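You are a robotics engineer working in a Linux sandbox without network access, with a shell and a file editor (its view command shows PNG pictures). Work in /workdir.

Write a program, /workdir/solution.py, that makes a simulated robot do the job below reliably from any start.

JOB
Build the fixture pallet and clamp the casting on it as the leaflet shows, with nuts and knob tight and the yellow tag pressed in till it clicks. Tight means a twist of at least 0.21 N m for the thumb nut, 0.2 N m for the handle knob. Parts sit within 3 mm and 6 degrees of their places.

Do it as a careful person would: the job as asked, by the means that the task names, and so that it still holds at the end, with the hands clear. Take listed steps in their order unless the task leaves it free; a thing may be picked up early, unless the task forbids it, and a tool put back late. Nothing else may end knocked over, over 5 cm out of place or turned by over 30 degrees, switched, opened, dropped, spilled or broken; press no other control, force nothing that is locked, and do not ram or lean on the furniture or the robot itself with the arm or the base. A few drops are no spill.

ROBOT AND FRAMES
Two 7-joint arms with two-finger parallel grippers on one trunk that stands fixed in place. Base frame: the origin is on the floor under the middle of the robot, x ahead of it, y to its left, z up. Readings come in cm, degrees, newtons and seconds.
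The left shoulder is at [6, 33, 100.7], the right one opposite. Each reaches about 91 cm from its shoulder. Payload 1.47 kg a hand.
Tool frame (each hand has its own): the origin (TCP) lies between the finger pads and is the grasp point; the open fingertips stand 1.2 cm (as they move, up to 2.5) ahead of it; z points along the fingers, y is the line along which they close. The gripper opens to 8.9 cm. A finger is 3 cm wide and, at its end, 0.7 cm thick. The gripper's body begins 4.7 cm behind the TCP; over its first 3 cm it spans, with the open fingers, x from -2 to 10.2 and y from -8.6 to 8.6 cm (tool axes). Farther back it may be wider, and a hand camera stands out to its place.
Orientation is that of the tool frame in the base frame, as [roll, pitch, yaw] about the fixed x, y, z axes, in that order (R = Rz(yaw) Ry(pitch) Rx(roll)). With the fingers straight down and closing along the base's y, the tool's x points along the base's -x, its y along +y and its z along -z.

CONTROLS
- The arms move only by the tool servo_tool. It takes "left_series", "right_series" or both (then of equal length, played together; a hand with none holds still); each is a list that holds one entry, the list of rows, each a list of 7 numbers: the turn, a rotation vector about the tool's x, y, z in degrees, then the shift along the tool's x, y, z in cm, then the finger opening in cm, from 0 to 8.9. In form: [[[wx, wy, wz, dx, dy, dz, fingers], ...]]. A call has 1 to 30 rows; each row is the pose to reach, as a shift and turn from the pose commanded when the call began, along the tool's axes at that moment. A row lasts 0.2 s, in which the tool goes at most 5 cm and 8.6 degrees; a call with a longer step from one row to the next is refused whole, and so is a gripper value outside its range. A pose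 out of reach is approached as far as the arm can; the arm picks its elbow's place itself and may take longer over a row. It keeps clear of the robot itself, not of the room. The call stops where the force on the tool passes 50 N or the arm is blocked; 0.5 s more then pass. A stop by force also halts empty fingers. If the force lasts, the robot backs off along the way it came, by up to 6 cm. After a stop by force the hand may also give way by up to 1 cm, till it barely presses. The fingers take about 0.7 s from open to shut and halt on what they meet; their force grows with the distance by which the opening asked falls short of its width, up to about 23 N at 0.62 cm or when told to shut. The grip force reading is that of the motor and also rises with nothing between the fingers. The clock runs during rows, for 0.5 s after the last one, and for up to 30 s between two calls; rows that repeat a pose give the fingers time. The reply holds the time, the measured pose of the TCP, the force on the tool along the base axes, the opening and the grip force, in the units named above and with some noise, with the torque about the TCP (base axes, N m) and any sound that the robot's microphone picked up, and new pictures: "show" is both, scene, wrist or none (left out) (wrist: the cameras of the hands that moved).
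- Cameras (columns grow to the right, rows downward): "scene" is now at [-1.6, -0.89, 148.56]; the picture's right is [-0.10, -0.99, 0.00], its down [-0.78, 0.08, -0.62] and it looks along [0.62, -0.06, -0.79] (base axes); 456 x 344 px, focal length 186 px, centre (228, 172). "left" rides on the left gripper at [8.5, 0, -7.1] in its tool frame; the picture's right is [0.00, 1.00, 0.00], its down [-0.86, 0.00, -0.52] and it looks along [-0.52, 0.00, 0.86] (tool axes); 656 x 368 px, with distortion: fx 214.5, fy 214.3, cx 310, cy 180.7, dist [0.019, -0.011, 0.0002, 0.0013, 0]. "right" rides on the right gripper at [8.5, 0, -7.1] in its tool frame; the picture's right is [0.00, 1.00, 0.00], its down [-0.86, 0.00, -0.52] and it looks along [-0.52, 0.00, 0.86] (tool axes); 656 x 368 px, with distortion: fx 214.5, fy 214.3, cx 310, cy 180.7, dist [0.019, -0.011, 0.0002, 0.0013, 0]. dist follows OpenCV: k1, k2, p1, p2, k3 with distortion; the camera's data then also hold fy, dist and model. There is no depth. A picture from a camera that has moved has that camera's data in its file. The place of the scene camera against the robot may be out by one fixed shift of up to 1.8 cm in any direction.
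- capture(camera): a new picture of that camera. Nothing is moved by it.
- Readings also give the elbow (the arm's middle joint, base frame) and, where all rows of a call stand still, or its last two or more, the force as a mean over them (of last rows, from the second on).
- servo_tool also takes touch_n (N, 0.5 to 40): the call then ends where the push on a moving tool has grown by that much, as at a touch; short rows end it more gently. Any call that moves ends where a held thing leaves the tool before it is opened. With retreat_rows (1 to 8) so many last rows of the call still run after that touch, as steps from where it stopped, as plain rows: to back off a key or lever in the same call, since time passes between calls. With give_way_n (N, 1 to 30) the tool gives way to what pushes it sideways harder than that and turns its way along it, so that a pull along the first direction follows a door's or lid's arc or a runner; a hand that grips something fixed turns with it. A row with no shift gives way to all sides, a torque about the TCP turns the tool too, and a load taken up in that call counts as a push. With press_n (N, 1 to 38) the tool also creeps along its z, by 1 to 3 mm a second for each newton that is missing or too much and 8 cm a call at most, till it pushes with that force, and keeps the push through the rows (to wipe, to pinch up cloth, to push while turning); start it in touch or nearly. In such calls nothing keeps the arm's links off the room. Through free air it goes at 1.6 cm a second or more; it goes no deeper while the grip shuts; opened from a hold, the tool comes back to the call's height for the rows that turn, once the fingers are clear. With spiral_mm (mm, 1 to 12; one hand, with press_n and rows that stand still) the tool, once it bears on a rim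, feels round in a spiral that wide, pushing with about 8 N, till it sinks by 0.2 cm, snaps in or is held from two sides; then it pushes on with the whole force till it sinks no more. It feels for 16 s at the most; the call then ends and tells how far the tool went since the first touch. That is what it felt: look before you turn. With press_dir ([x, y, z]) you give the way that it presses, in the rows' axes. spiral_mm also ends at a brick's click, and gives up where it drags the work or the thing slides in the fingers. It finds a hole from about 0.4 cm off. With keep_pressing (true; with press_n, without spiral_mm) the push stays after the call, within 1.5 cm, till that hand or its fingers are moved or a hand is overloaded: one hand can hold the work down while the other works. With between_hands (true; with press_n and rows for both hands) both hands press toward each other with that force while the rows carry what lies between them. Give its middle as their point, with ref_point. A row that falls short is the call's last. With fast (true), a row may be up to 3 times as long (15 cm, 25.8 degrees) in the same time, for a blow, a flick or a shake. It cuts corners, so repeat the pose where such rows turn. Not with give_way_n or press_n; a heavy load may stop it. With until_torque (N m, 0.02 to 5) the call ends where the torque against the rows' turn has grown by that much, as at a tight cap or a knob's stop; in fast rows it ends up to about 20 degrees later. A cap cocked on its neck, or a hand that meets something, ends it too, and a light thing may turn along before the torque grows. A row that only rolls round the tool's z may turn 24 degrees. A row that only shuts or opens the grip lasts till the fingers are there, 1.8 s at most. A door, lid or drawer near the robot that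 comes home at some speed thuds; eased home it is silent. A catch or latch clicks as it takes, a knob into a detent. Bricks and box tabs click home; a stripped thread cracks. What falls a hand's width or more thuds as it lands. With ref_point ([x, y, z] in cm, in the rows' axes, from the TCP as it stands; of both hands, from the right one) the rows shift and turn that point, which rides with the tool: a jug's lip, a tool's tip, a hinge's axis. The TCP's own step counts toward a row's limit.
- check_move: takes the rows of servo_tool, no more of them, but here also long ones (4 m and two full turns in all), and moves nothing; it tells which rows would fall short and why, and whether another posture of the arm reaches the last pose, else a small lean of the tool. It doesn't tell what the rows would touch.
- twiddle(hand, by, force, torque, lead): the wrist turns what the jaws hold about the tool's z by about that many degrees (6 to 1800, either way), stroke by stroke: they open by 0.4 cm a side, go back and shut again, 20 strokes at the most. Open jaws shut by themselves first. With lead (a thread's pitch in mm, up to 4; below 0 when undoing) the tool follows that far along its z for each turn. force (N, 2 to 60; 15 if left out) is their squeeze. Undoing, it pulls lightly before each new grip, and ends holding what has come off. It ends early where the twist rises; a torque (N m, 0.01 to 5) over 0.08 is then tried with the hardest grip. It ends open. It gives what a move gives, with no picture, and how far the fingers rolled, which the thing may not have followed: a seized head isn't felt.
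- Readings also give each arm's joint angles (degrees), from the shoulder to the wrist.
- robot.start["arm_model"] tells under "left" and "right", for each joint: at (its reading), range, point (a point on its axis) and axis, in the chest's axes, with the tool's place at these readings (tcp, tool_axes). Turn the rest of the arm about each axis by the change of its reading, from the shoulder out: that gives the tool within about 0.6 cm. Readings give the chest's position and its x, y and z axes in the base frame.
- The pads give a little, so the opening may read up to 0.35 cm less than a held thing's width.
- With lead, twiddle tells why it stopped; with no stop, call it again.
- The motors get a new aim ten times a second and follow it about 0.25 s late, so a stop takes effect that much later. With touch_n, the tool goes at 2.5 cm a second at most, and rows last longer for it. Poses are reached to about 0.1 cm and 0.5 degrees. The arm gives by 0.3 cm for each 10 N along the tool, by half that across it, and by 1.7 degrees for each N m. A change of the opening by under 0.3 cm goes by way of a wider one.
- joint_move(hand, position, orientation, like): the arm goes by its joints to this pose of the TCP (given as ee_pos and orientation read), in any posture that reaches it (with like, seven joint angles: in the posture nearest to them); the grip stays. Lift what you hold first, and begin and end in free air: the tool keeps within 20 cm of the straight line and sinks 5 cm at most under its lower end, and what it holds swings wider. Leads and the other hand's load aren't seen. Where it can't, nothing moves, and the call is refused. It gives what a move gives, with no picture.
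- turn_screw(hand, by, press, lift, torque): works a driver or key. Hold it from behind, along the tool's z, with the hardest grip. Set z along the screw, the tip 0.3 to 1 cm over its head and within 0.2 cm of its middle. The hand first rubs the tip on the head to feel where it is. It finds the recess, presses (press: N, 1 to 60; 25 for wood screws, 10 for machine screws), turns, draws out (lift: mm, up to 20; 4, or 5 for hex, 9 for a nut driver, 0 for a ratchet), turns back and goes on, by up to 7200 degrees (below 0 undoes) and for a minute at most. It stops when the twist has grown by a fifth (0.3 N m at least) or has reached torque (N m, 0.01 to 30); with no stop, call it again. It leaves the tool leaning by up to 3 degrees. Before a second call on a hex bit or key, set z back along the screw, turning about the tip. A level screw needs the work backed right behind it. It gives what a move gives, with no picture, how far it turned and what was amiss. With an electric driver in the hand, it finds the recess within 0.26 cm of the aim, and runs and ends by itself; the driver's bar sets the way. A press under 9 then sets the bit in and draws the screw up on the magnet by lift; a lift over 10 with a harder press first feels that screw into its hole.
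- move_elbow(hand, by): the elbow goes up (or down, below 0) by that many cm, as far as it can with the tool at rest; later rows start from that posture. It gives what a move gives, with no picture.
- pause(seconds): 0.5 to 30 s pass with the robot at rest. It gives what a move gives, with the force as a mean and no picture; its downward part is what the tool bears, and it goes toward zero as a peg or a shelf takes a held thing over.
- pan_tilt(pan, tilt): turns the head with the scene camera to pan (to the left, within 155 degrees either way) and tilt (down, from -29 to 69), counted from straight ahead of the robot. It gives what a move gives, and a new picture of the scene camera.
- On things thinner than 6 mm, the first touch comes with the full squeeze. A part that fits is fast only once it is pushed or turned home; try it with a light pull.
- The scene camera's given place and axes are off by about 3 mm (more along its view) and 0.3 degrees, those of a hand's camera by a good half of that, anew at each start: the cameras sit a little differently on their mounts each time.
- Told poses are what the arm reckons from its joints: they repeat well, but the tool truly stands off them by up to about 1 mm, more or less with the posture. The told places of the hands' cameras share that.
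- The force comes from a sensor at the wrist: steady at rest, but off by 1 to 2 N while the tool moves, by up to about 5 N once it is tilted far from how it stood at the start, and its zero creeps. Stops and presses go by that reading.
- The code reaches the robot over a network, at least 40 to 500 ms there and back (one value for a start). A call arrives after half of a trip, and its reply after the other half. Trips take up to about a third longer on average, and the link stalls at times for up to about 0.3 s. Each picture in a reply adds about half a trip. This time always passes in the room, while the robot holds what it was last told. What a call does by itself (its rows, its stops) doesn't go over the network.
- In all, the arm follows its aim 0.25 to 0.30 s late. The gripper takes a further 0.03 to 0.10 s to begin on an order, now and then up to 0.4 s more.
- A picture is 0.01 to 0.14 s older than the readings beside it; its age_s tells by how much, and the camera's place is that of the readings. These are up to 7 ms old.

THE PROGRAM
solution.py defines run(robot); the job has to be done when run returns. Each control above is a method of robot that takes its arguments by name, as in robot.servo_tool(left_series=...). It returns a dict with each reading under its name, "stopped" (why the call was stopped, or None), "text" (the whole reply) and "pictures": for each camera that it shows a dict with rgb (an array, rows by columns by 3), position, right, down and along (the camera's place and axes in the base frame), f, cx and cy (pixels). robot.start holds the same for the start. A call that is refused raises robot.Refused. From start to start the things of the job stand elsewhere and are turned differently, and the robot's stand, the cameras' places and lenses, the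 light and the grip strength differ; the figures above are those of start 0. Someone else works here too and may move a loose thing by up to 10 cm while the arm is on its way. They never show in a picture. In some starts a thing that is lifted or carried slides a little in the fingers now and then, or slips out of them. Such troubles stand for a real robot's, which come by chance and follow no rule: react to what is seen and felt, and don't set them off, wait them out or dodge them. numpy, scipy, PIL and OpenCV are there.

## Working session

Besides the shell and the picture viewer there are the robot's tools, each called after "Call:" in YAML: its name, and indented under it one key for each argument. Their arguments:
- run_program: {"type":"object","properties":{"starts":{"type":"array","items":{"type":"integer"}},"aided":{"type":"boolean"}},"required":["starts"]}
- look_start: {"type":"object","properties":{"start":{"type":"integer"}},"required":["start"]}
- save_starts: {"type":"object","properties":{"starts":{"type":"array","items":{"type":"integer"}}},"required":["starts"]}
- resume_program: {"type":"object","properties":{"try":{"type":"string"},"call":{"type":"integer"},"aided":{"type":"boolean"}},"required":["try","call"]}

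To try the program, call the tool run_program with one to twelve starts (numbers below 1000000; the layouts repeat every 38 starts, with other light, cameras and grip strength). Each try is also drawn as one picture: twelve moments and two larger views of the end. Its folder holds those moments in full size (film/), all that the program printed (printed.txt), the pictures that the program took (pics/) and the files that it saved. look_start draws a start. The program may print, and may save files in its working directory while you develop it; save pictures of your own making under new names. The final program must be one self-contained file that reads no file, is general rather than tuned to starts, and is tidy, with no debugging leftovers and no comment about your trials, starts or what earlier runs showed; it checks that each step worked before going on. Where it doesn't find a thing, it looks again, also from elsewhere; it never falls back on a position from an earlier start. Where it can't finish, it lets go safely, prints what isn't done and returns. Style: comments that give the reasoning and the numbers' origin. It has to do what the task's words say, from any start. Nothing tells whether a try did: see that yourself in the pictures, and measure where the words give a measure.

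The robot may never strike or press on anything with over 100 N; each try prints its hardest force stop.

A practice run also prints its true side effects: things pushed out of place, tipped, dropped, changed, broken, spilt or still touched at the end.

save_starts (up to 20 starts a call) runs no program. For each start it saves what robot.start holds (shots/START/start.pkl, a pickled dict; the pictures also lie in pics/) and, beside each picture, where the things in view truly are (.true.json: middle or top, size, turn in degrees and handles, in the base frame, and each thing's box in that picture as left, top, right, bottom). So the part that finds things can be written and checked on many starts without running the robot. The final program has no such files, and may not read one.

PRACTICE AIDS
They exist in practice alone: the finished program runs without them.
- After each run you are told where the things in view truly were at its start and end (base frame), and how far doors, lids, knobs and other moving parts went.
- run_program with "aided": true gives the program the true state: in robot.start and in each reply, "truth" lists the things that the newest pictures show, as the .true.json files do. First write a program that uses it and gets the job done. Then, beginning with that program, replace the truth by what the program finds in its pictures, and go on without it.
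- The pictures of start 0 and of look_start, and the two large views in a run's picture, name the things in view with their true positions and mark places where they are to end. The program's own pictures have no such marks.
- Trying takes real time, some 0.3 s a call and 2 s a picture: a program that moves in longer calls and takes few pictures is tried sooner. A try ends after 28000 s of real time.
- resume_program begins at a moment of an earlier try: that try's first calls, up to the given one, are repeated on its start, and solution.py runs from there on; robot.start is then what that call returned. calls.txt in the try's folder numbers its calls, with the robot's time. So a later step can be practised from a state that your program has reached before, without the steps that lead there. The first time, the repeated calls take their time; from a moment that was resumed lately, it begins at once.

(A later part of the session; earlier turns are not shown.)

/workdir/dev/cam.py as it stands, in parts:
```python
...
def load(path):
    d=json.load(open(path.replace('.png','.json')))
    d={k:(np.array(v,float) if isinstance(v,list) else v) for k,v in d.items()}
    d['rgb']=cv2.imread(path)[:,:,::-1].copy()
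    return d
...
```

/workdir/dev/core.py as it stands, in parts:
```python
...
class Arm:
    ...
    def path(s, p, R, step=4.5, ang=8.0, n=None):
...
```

View /workdir/start0/pics/000_scene.png

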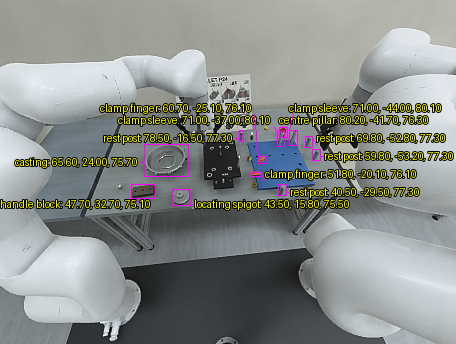

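```bash
cd /workdir; ls runs/011_start1 runs/011_start1/pics; cat solution.py | sed -n '/def run/,$p'; cat dev/m2.py; ls pics; ls runs/006_start14/pics runs/009_start14/pics runs/010_start14/pics | grep png | tr '\n' ' '
```

```text
runs/011_start1:
calls.txt
film
film.png
moves.txt
pics
printed.txt
solution.py
truth.pkl

runs/011_start1/pics:
000_left.json
000_left.png
000_right.json
000_right.png
000_scene.json
000_scene.png
004_scene.json
004_scene.png
005_left.json
005_left.png
005_right.json
005_right.png
006_left.json
006_left.png
006_right.json
006_right.png
007_left.json
007_left.png
007_right.json
007_right.png
009_left.json
009_left.png
009_right.json
009_right.png
010_left.json
010_left.png
010_right.json
010_right.png
012_left.json
012_left.png
012_right.json
012_right.png
013_left.json
013_left.png
013_right.json
013_right.png
015_left.json
015_left.png
015_right.json
015_right.png
016_right.json
016_right.png
def run(robot):
    L = Arm(robot, 'left'); R = Arm(robot, 'right')
    t=time.time()
    both([(L, [42, 42, 108], Rz(180) @ DOWN), (R, [42, -48, 108], Rz(180) @ DOWN)])
    sc = robot.pan_tilt(pan=0, tilt=48)['pictures']['scene']
    g = ortho(sc, [100, 50, 77], [0, -1, 0], [-1, 0, 0], 100, 85, 2).astype(np.float32).mean(2)
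    T = np.ones((72, 46), np.float32); T[5:55, 6:41] = 0; T[55:66, 14:33] = 0
    s = cv2.matchTemplate(np.log(g + 10), T, cv2.TM_CCOEFF_NORMED)
    i, j = np.unravel_index(s.argmax(), s.shape)
    P = np.array([100 - (i + 30) / 2, 50 - (j + 23.5) / 2, 0]); print('pallet', P, s.max())
    T = {}
    def view(a, cam, lean, rel):
        cam = P + cam
        while True:
            Rr = a.out(cam, lean, rel); p = cam - Rr @ CAM
            if posture(a.name, p, Rr)[0] < 62: return a, p, Rr
            cam = cam - Rz(a.az(cam)) @ [1, 0, 0]
    for l, r in [(([-5, 46, 103], 0, 180), ([-5, -50, 103], 0, 180)), (([5, 44, 103], 25, 180), ([6, -50, 103], 25, 180)),
                 (([-5, 26, 103], 0, 180), ([6, -33, 103], 25, 180)), (([6, 14, 104], 20, 180), ([-5, -32, 103], 0, 180)),
                 (([-4, 2, 102], 0, 100), ([-16, -42, 103], 0, 130)), (([-4, 8, 102], 0, 250), ([-5, -24, 103], 0, 230)),
                 (([-10, 34, 103], 0, 230), ([7, -14, 104], 25, 180)), (([-5, 46, 103], 0, 180), ([-6, -6, 102], 0, 110))]:
        res = both([view(L, *l), view(R, *r)], 'wrist')
        for x in res.get('truth', []): T[(x['name'], tuple(x['centre']))] = x
    res = R.go(*view(R, [-6, 0, 102], 0, 260)[1:], show='wrist')
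    pickle.dump(list(T.values()), open('truth.pkl', 'wb'))
    import sys
    with open('moves.txt', 'w') as f:
        p0 = R.p.copy()
        for d in [(0,0,0),(0,0,0),(.03,0,0),(.06,0,0),(.09,0,0),(.12,0,0),(.06,0,0),(0,0,0),(0,.05,0),(0,.1,0),(0,0,0),(0,0,-1),(0,0,-2),(0,0,0),(0,0,-1),(0,0,-2)]:
            R.go(p0 + d); print(d, R.mp - R.p, Rot.from_matrix(R.R.T @ R.mR).as_rotvec(degrees=True), file=f)
        R.take(robot.pause(seconds=1)); print('pause', R.mp - R.p, file=f)
    print(len(T), round(time.time() - t))
import sys,glob; sys.path.insert(0,'dev')
from cam import *
from core import *
from scipy.optimize import least_squares
RINGS=np.array([[7.5,4],[7.5,-4],[-7.5,4],[-7.5,-4],[10.8,-6.7],[-10.6,6.2]])
RR=[(.58,1.0)]*5+[(.8,1.28)]
def templ(ri,ro,s):
    n=int((ro+.45)*s); y,x=np.mgrid[-n:n+1,-n:n+1]/s; r=np.hypot(x,y)
    return cv2.GaussianBlur(((r>ri)&(r<ro)).astype(np.float32),(0,0),.1*s)
def top(c,x,y,z,h,s):
    n=int(h*s); a=np.arange(-n,n+1)/s; X,Y=np.meshgrid(a,a,indexing='ij')
    m=proj(c,np.stack([x+X,y+Y,z+0*X],-1)).astype(np.float32)
    return cv2.remap(c['rgb'],m[...,0],m[...,1],cv2.INTER_LINEAR)
def mounted(c,m):
    c=dict(c); A=axes(c); c['position']=c['position']+m[:3]@A; A=turn(m[3:])@A
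    c['right'],c['down'],c['along']=A; return c
def findring(c,P,k,h=2.6):
    s=12; g=top(c,*P,h,s).astype(np.float32).mean(2); t=templ(*RR[k],s)
    r=cv2.matchTemplate(g,t,cv2.TM_CCOEFF_NORMED); i,j=np.unravel_index(r.argmax(),r.shape)
    if r[i,j]<.8 or min(i,j)<1 or max(i,j)>len(r)-2: return None
    di=.5*(r[i-1,j]-r[i+1,j])/(r[i-1,j]-2*r[i,j]+r[i+1,j]); dj=.5*(r[i,j-1]-r[i,j+1])/(r[i,j-1]-2*r[i,j]+r[i,j+1])
    o=(len(r)-1)/2
    return proj(c,P+[(i+di-o)/s,(j+dj-o)/s,0])
def W(pose,q): return np.array([pose[0],pose[1],pose[2]])+Rz(pose[3])@np.r_[q,0]
if __name__=='__main__':
  D=[]
  for run,p0 in (('008_start0',(63,-4)),('008_start5',(68,1)),('008_start23',(53,6)),('008_start32',(48,11)),('006_start14',(48,6))):
    cs=[(h,load(f)) for h,n in enumerate(('left','right')) for f in sorted(glob.glob(f'runs/{run}/pics/*{n}.png'))]
    best=None
    for dx in (-3,-1.5,0,1.5,3):
        pose=np.array([p0[0]+dx,p0[1],77,0.]); obs=[(h,c,k,uv) for h,c in cs for k in range(6) if (uv:=findring(c,W(pose,RINGS[k]),k)) is not None and (W(pose,RINGS[k])-c['position'])@c['along']>5]
        if best is None or len(obs)>len(best[1]): best=(pose,obs)
    D.append(best)
  def res(v):
    G=RINGS+v[:12].reshape(6,2); out=[v[:12]*3]
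    for i,(p,obs) in enumerate(D):
        w=v[12+16*i:28+16*i]
        out.append(np.concatenate([proj(mounted(c,w[4+6*h:10+6*h]),W(p+w[:4],G[k]))-uv for h,c,k,uv in obs])/.4)
        out.append(w[4:]/.2)
    return np.concatenate(out)
  r=least_squares(res,np.zeros(12+16*len(D)),loss='soft_l1'); v=r.x
  G=RINGS+v[:12].reshape(6,2); print((G-G[:4].mean(0)).round(3))
  for i,(p,obs) in enumerate(D):
    w=v[12+16*i:28+16*i]; e=np.array([proj(mounted(c,w[4+6*h:10+6*h]),W(p+w[:4],G[k]))-uv for h,c,k,uv in obs])
    print(len(obs),p+w[:4],w[4:10],w[10:],e.std(0),np.abs(e).max())
  w=v[-16:]; c=mounted(load('runs/006_start14/pics/005_right.png'),w[10:]); p=D[-1][0]+w[:4]
  pickle.dump((p,w[4:10],w[10:]),open('dev/cal14.pkl','wb'))
  ims=[top(c,*W(p,G[k]),2,50) for k in (2,4,5)]
  for im in ims:
    for rr in (.5,1.0): cv2.circle(im,(100,100),int(rr*50),(255,0,255),1)
  save('pics/a.png',np.hstack(ims))
a.png
b.png
leaf0.png
leaf1.png
leaf2.png
scenes.png
000_left.png 000_right.png 000_scene.png 005_right.png 007_right.png 009_right.png 012_right.png 014_right.png 017_right.png 019_right.png 021_right.png 028_right.png 030_right.png 032_right.png 039_left.png 042_left.png 046_left.png 049_left.png 053_left.png 056_left.png 060_left.png 064_left.png 000_left.png 000_right.png 000_scene.png 004_right.png 018_left.png 019_right.png 090_left.png 091_right.png 106_right.png 116_left.png 117_right.png 135_right.png 152_left.png 172_left.png 173_right.png 181_right.png 193_right.png 197_left.png 201_left.png 205_left.png 207_right.png 219_left.png 234_left.png 244_left.png 
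```

```bash
cd /workdir; cat > dev/mos.py <<'E'
import sys,cv2,numpy as np
def mos(files,out,cols=2,sc=1):
    ims=[cv2.resize(cv2.imread(f) if isinstance(f,str) else f,None,fx=sc,fy=sc,interpolation=cv2.INTER_CUBIC) for f in files]
    h=max(i.shape[0] for i in ims); w=max(i.shape[1] for i in ims)
    rows=(len(ims)+cols-1)//cols; M=np.zeros((rows*h,cols*w,3),np.uint8)
    for k,i in enumerate(ims): M[k//cols*h:k//cols*h+i.shape[0],k%cols*w:k%cols*w+i.shape[1]]=i
    cv2.imwrite(out,M)
if __name__=='__main__': mos(sys.argv[4:],sys.argv[1],int(sys.argv[2]),float(sys.argv[3]))
E
python3 dev/mos.py pics/a.png 3 1 runs/011_start9/pics/0{05,07,10,12,13}_right.png runs/011_start9/pics/0{05,07,10,12}_left.png
```

```text
[ WARN:0@0.055] global loadsave.cpp:275 findDecoder imread_('runs/011_start9/pics/013_right.png'): can't open/read file: check file path/integrity
Traceback (most recent call last):
  File "/workdir/dev/mos.py", line 8, in <module>
    if __name__=='__main__': mos(sys.argv[4:],sys.argv[1],int(sys.argv[2]),float(sys.argv[3]))
                             ~~~^^^^^^^^^^^^^^^^^^^^^^^^^^^^^^^^^^^^^^^^^^^^^^^^^^^^^^^^^^^^^^
  File "/workdir/dev/mos.py", line 3, in mos
    ims=[cv2.resize(cv2.imread(f) if isinstance(f,str) else f,None,fx=sc,fy=sc,interpolation=cv2.INTER_CUBIC) for f in files]
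         ~~~~~~~~~~^^^^^^^^^^^^^^^^^^^^^^^^^^^^^^^^^^^^^^^^^^^^^^^^^^^^^^^^^^^^^^^^^^^^^^^^^^^^^^^^^^^^^^^^^^
cv2.error: OpenCV(4.12.0) /io/opencv/modules/imgproc/src/resize.cpp:4208: error: (-215:Assertion failed) !ssize.empty() in function 'resize'
```

View /workdir/pics/a.png

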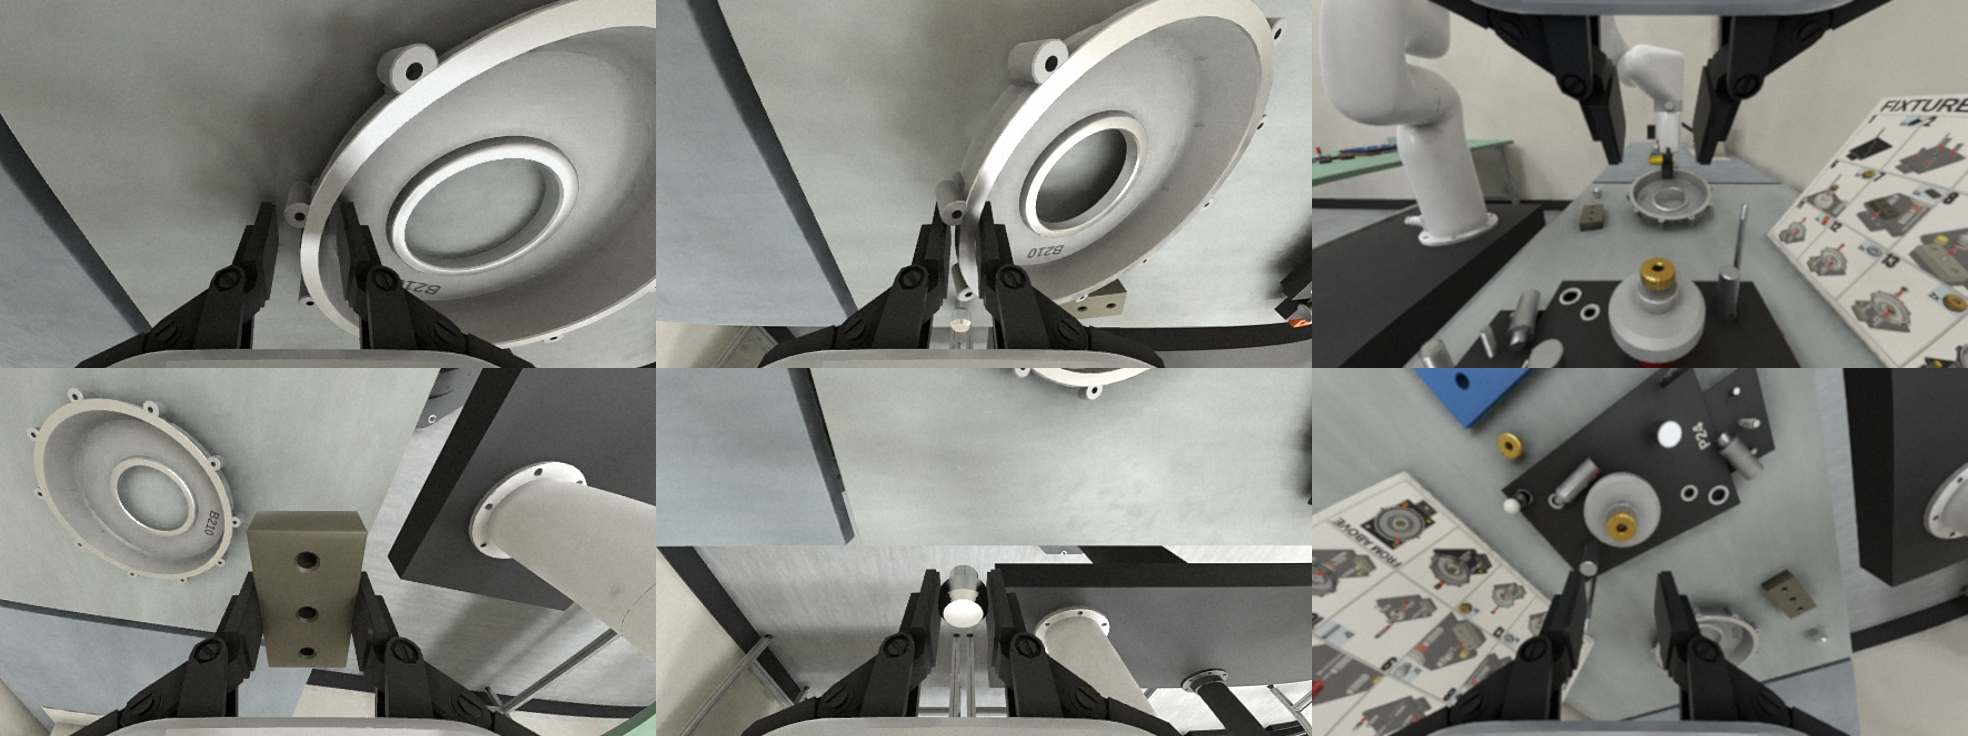

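View /workdir/pics/leaf0.png

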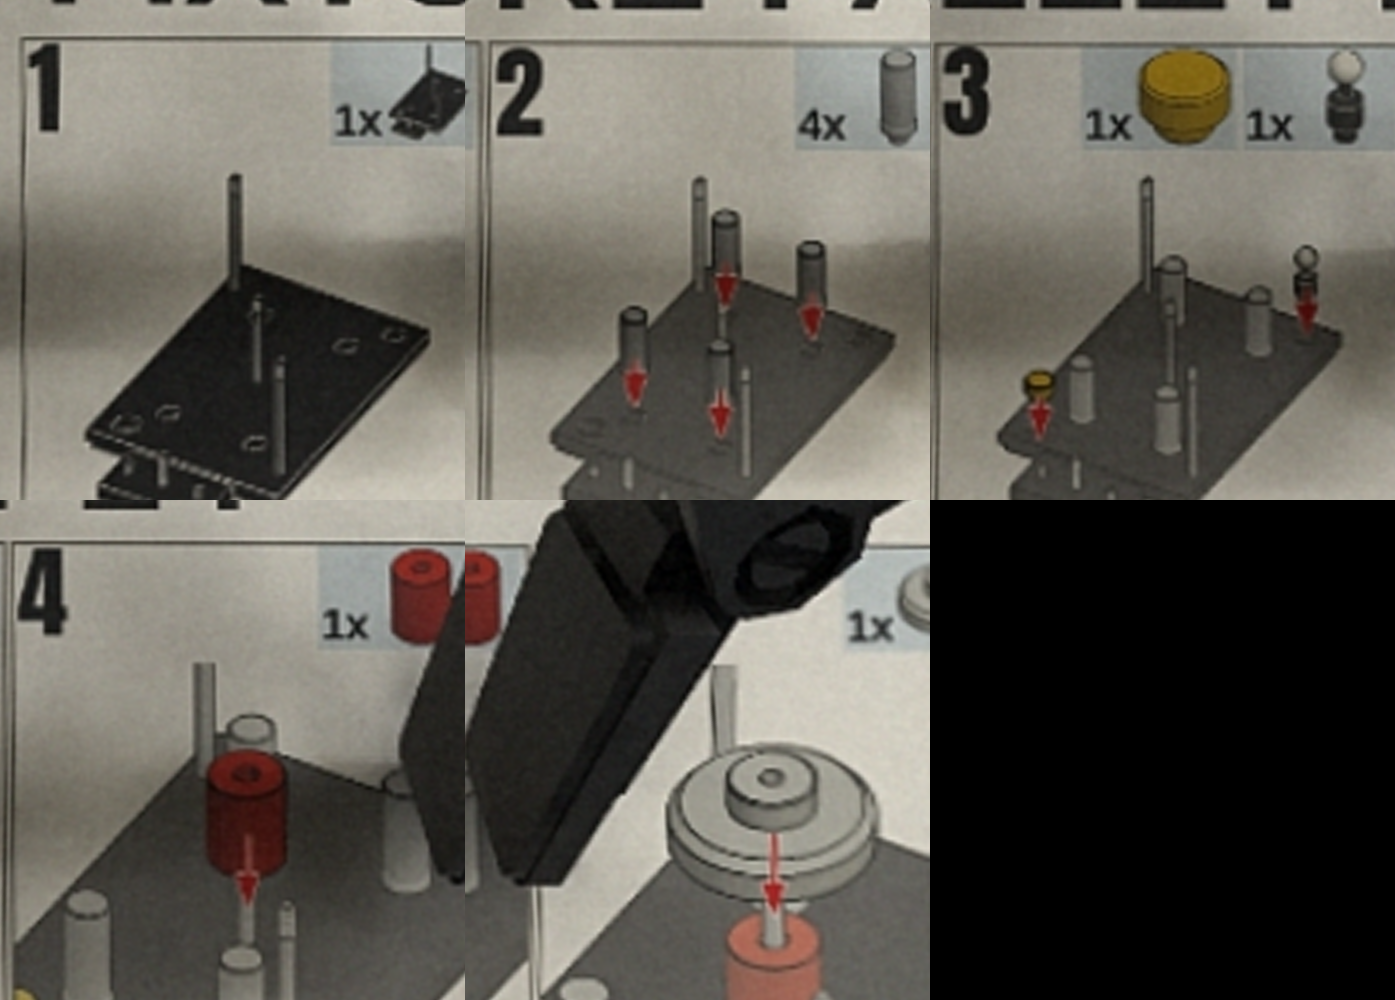

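```bash
cd /workdir; python3 dev/mos.py pics/a.png 3 1 $(ls runs/011_start9/pics/*_right.png | sed -n '2p;3p;4p;6p;7p') $(ls runs/011_start9/pics/*_left.png | sed -n '2p;4p;6p;7p')
```

```text
(no output)
```

View /workdir/pics/a.png

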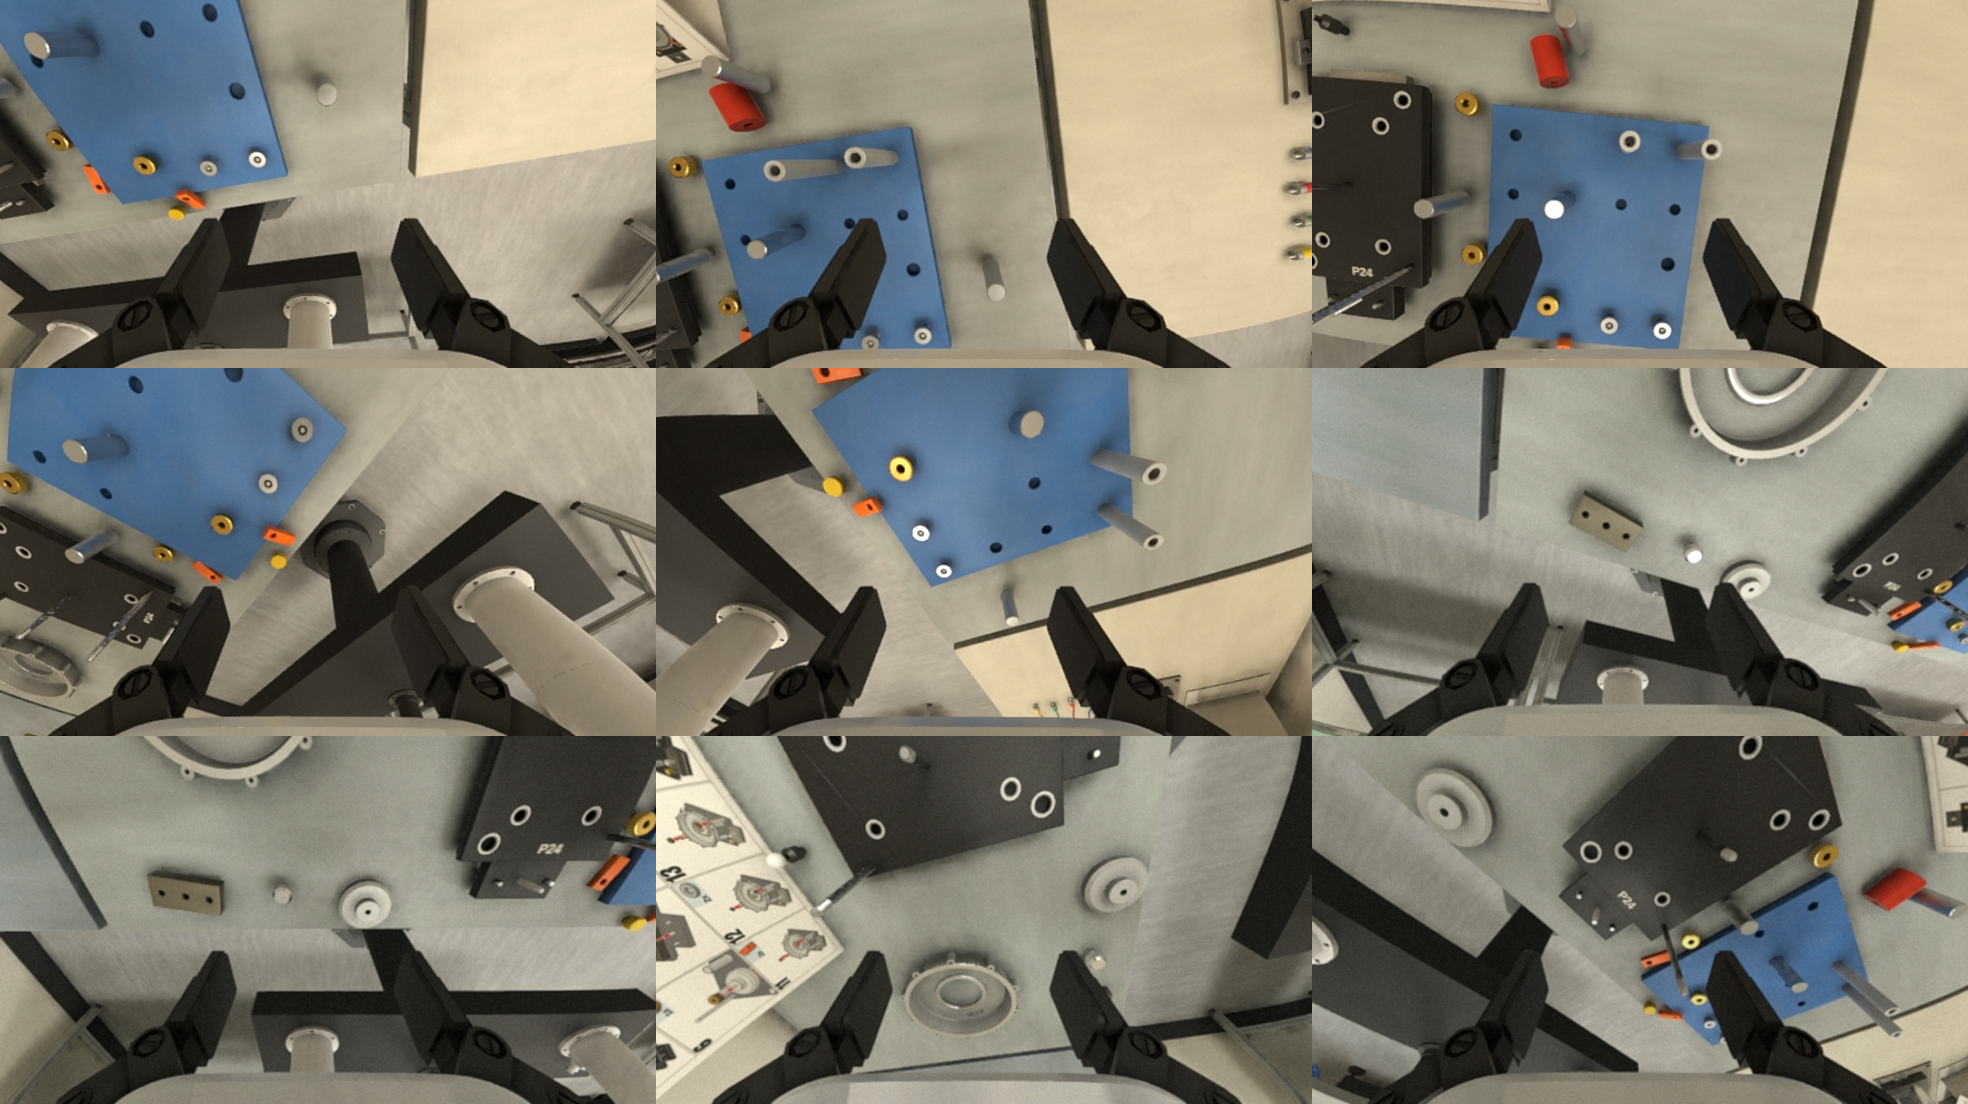

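View /workdir/pics/leaf1.png

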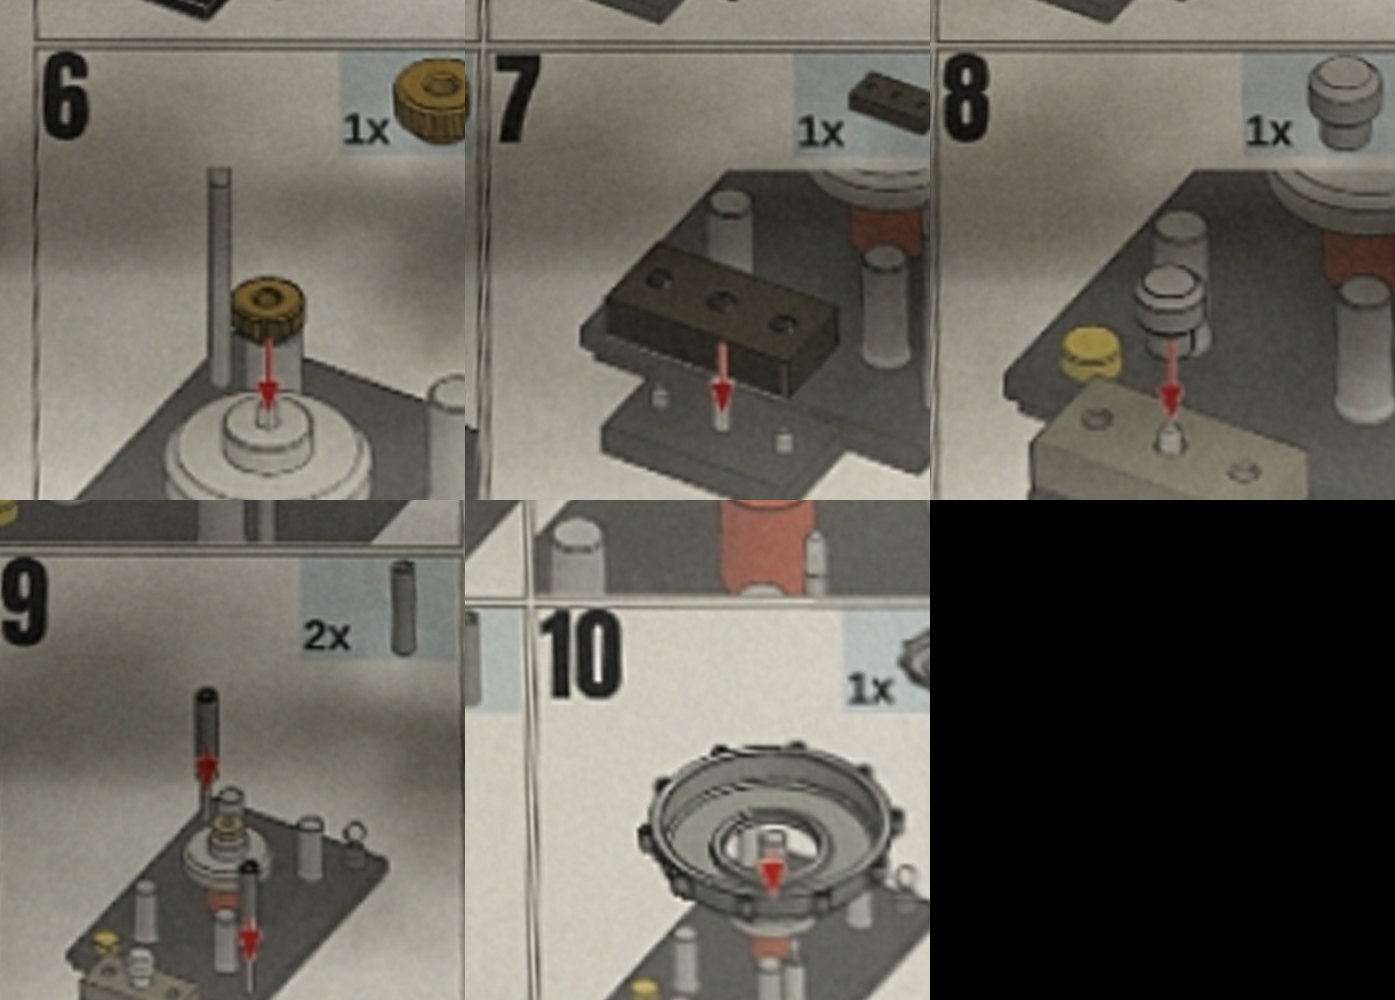

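View /workdir/pics/leaf2.png

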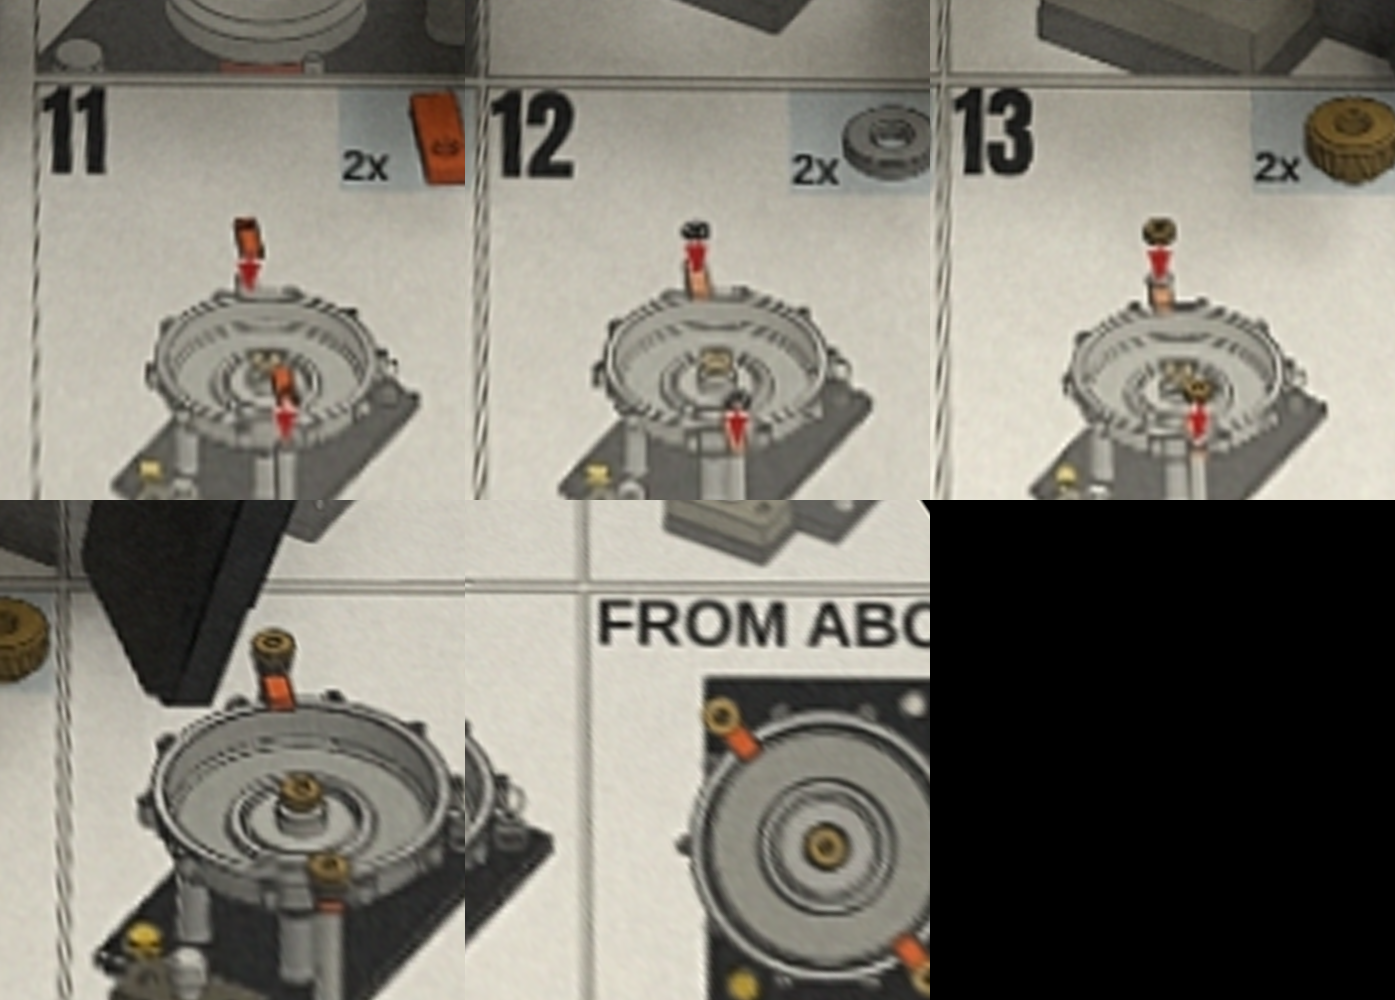

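```bash
cd /workdir; python3 - <<'E'
import sys; sys.path.insert(0,'dev')
import cv2, numpy as np
from mos import mos
fs=['runs/009_start14/pics/%s.png'%n for n in ('019_right','117_right','135_right','173_right','181_right','152_left')]+['runs/010_start14/pics/234_left.png','runs/010_start14/pics/219_left.png']
mos([cv2.imread(f)[120:320,230:410] for f in fs],'pics/a.png',4,2.7)
import pickle
for t in pickle.load(open('runs/011_start9/truth.pkl','rb')): print(t)
E
```

```text
{'name': 'rest post', 'centre': [63.5, -20.0, 77.8], 'size': [2.3, 2.3, 6.6], 'yaw': -13.0, 'tilt': 0, 'foot_top_z': [74.5, 81.1]}
{'name': 'rest post', 'centre': [82.5, -19.7, 77.3], 'size': [2.3, 2.3, 6.6], 'yaw': 147.0, 'tilt': 0, 'foot_top_z': [74.0, 80.6]}
{'name': 'rest post', 'centre': [54.4, -44.2, 77.3], 'size': [2.3, 2.3, 6.6], 'yaw': 13.0, 'tilt': 0, 'foot_top_z': [74.0, 80.6]}
{'name': 'rest post', 'centre': [62.1, -6.1, 77.3], 'size': [2.3, 2.3, 6.6], 'yaw': -96.0, 'tilt': 0, 'foot_top_z': [74.0, 80.6]}
{'name': 'centre pillar', 'centre': [79.9, -16.8, 75.7], 'size': [3.6, 3.6, 4.6], 'yaw': -72.0, 'tilt': 90, 'foot_top_z': [73.5, 77.9]}
{'name': 'locating spigot', 'centre': [43.4, 24.9, 75.5], 'size': [7.9, 7.9, 2.9], 'yaw': 44.0, 'tilt': 0, 'foot_top_z': [74.0, 76.9]}
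{'name': 'handle block', 'centre': [45.7, 50.5, 75.1], 'size': [9.4, 4.8, 2.2], 'yaw': 79.0, 'tilt': 0, 'foot_top_z': [74.0, 76.2]}
{'name': 'casting', 'centre': [69.3, 40.9, 75.7], 'size': [21.8, 20.7, 3.4], 'yaw': 11.0, 'tilt': 0, 'foot_top_z': [74.0, 77.4]}
{'name': 'clamp sleeve', 'centre': [71.0, -27.0, 80.1], 'size': [1.8, 1.8, 8.9], 'yaw': -90.0, 'tilt': 0, 'foot_top_z': [75.6, 84.5]}
{'name': 'clamp finger', 'centre': [42.4, -21.2, 75.6], 'size': [4.8, 1.8, 1.0], 'yaw': 180.0, 'tilt': 28, 'foot_top_z': [74.0, 77.1]}
{'name': 'clamp washer', 'centre': [47.5, -27.0, 76.6], 'size': [2.3, 2.3, 0.5], 'yaw': -90.0, 'tilt': 0, 'foot_top_z': [76.4, 76.9]}
{'name': 'clamp sleeve', 'centre': [71.0, -34.0, 80.1], 'size': [1.8, 1.8, 8.9], 'yaw': -90.0, 'tilt': 0, 'foot_top_z': [75.6, 84.5]}
{'name': 'clamp finger', 'centre': [48.1, -8.1, 74.5], 'size': [4.8, 1.8, 1.0], 'yaw': -15.0, 'tilt': 0, 'foot_top_z': [74.0, 75.0]}
{'name': 'clamp washer', 'centre': [47.5, -34.0, 76.6], 'size': [2.3, 2.3, 0.5], 'yaw': -90.0, 'tilt': 0, 'foot_top_z': [76.4, 76.9]}
{'name': 'thumb nut', 'centre': [49.6, -18.8, 76.4], 'size': [2.8, 2.8, 1.6], 'yaw': -161.0, 'tilt': 0, 'foot_top_z': [75.6, 77.2]}
{'name': 'thumb nut', 'centre': [54.7, -7.9, 74.8], 'size': [2.8, 2.8, 1.6], 'yaw': 150.0, 'tilt': 0, 'foot_top_z': [74.0, 75.6]}
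{'name': 'datum ball', 'centre': [82.0, 10.2, 76.7], 'size': [1.8, 1.8, 5.4], 'yaw': -99.0, 'tilt': 0, 'foot_top_z': [74.0, 79.3]}
```

View /workdir/pics/a.png

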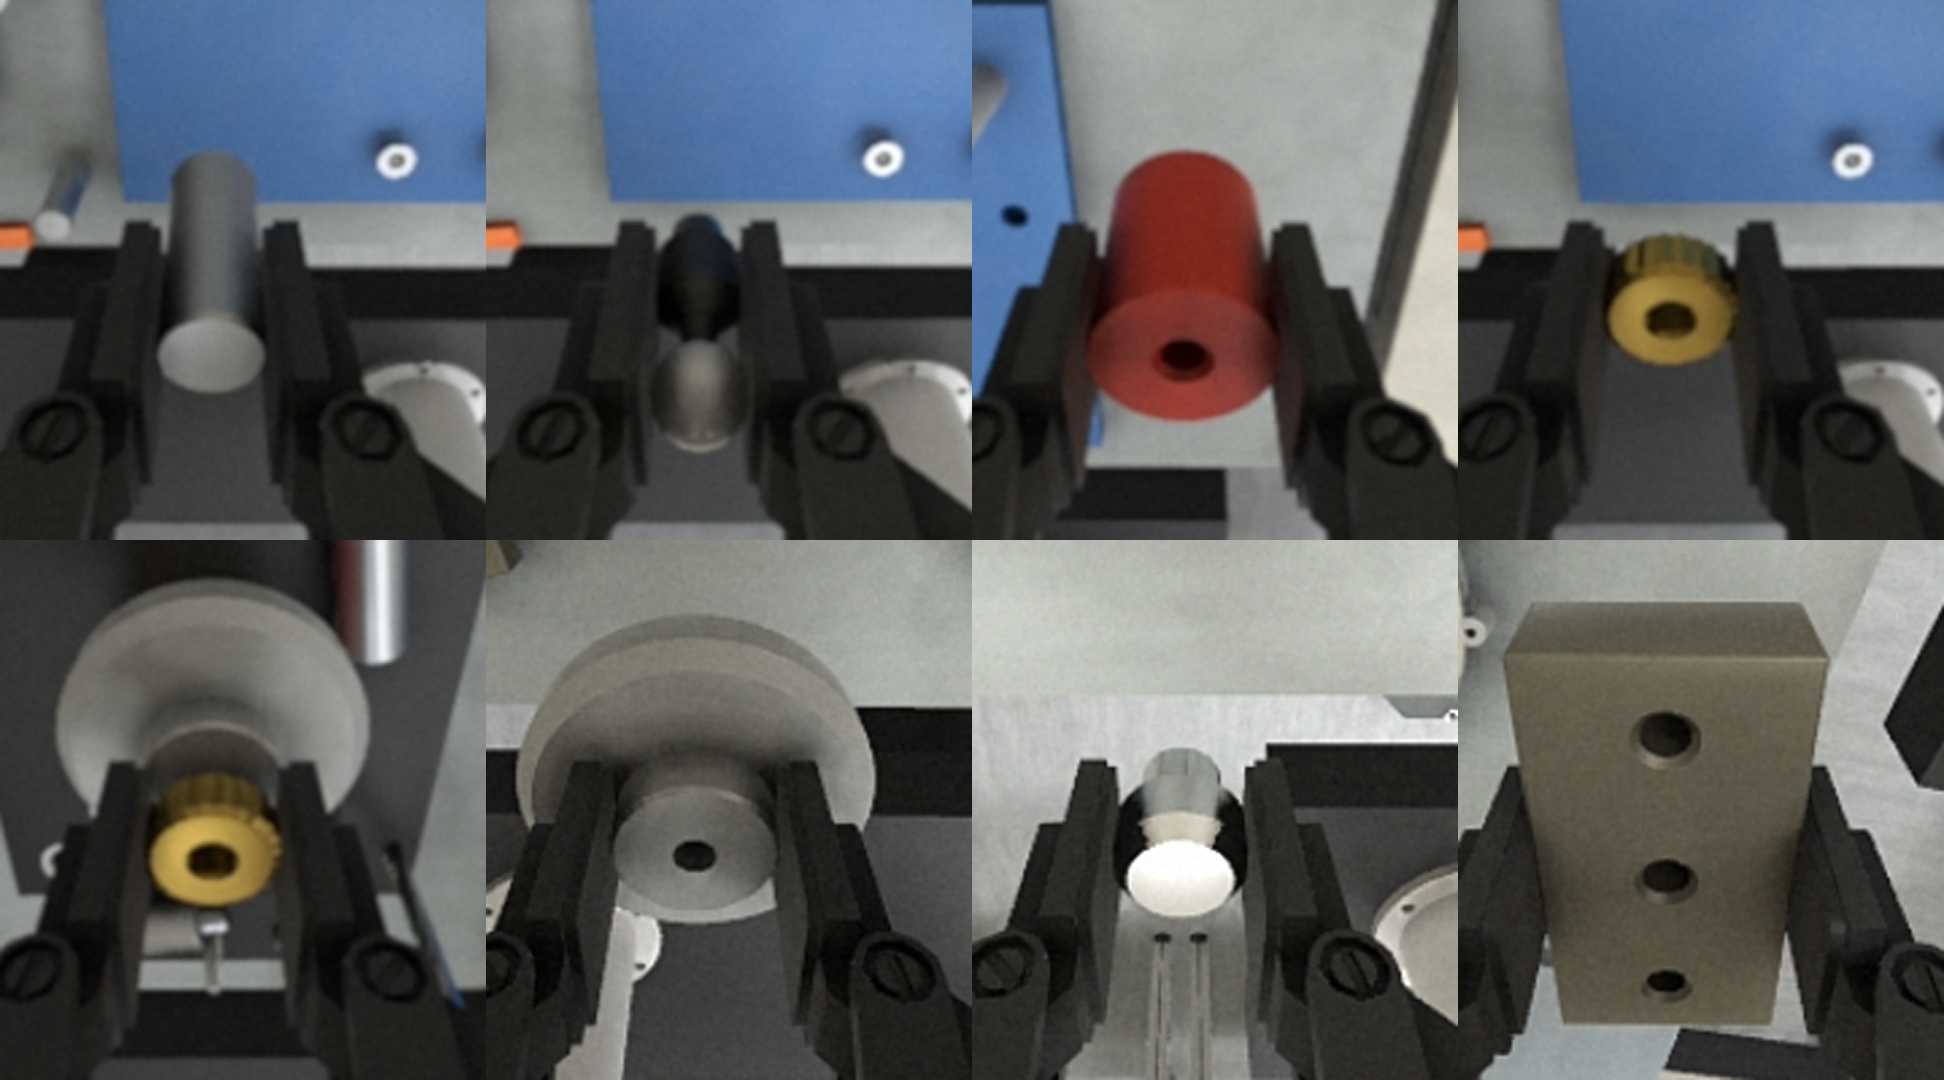

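```bash
cd /workdir; cat dev/m3.py; grep -n side runs/009_start14/printed.txt; python3 dev/mos.py pics/a.png 4 0.75 runs/006_start14/pics/0[0-9][1-9]_*.png runs/006_start14/pics/0[3-6]0_*.png; ls runs/006_start14/pics/0[0-9][1-9]_*.png runs/006_start14/pics/0[3-6]0_*.png | xargs -n1 basename | tr '\n' ' '
```

```text
import sys,glob; sys.path.insert(0,'dev')
from m2 import *
p,mL,mR=pickle.load(open('dev/cal14.pkl','rb'))
src=open('dev/m1.py').read()
exec(src[src.index("def f("):src.index("for k,v in pts")])
C={n:mounted(load(f'runs/006_start14/pics/{n}_right.png'),mR) for n in ['005','007','009','012','014','017','019','021']}
for k,v in pts.items():
    obs=[(C[n],f(*q,*O[n])) for n,q in zip(O,v) if q]
    P=tri(obs); print(k,Rz(-p[3]-.12)@(P-[p[0],p[1],0]),np.array([np.linalg.norm(proj(c,P)-uv) for c,uv in obs]))
def side(c,P,z0,z1,w=2.5,S=50):
    d=np.array(P)-c['position'][:2]; d=unit(d); ex=np.array([d[1],-d[0],0])
    im=ortho(c,np.r_[P,z1]-w*ex,ex,[0,0,-1],2*w,z1-z0,S).copy()
    for z in np.arange(np.ceil(z0),z1): cv2.line(im,(0,int((z1-z)*S)),(25,int((z1-z)*S)),(255,0,255)); cv2.putText(im,str(int(z)),(0,int((z1-z)*S)-2),0,.4,(255,0,255))
    for x in np.arange(-2,2.1,.5): cv2.line(im,(int((w+x)*S),0),(int((w+x)*S),10 if x%1 else 20),(255,0,255))
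    return im
if __name__=='__main__':
  Lc={n:mounted(load(f'runs/006_start14/pics/{n}_left.png'),mL) for n in ['053','056','064']}
  q=lambda x,y:(p[:3]+Rz(p[3]+.12)@[x,y,0])[:2]
  ims=[side(C['017'],q(0,0),73,90),side(C['017'],q(-9.6,-7.6),73,90),side(C['017'],q(-15.3,0),73,90),side(Lc['053'],q(-15.3,0),73,90),side(Lc['053'],q(-15.3,3.2),73,90),side(Lc['053'],[30.8,24.3],73,90,4.5),side(Lc['064'],[30.1,51.6],73,90)]
  save('pics/a.png',np.hstack(ims))
3:side [ 42.04 -16.11 100.06] 2.08
21:SHORT right stopped in row 4 (right hand): it sank and bears again, or is held from two sides; the commanded pose is now the measured one [40.23  2.84 83.42] [40.56  2.24 83.99] [ 40.6  16.8   5.9 118.4  -2.2  47.6  96.9] the right tool went since the first touch: [-0.42, 0.62, -0.51] | stopped in row 4 (right hand): it sank and bears again, or is held from two sides; the commanded pose is now the measured one
22:press: t=106.8 p=[40.23  2.84 83.42] F=[0.6 0.6 0.5] T=[ 0.01 -0.02  0.  ] gap=2.08 grip=27.9 j7=96.9 the right tool went since the first touch: [-0.42, 0.62, -0.51] | stopped in row 4 (right hand): it sank and bears again, or is held from two sides; the commanded pose is now the measured one
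24:side [ 41.99 -16.13  99.93] 0.0
33:side [ 41.95 -15.98 100.08] 1.8
48:side [ 41.99 -15.96 100.  ] 2.73
005_right.png 007_right.png 009_right.png 012_right.png 014_right.png 017_right.png 019_right.png 021_right.png 028_right.png 030_right.png 032_right.png 039_left.png 042_left.png 046_left.png 049_left.png 053_left.png 056_left.png 060_left.png 064_left.png 
```

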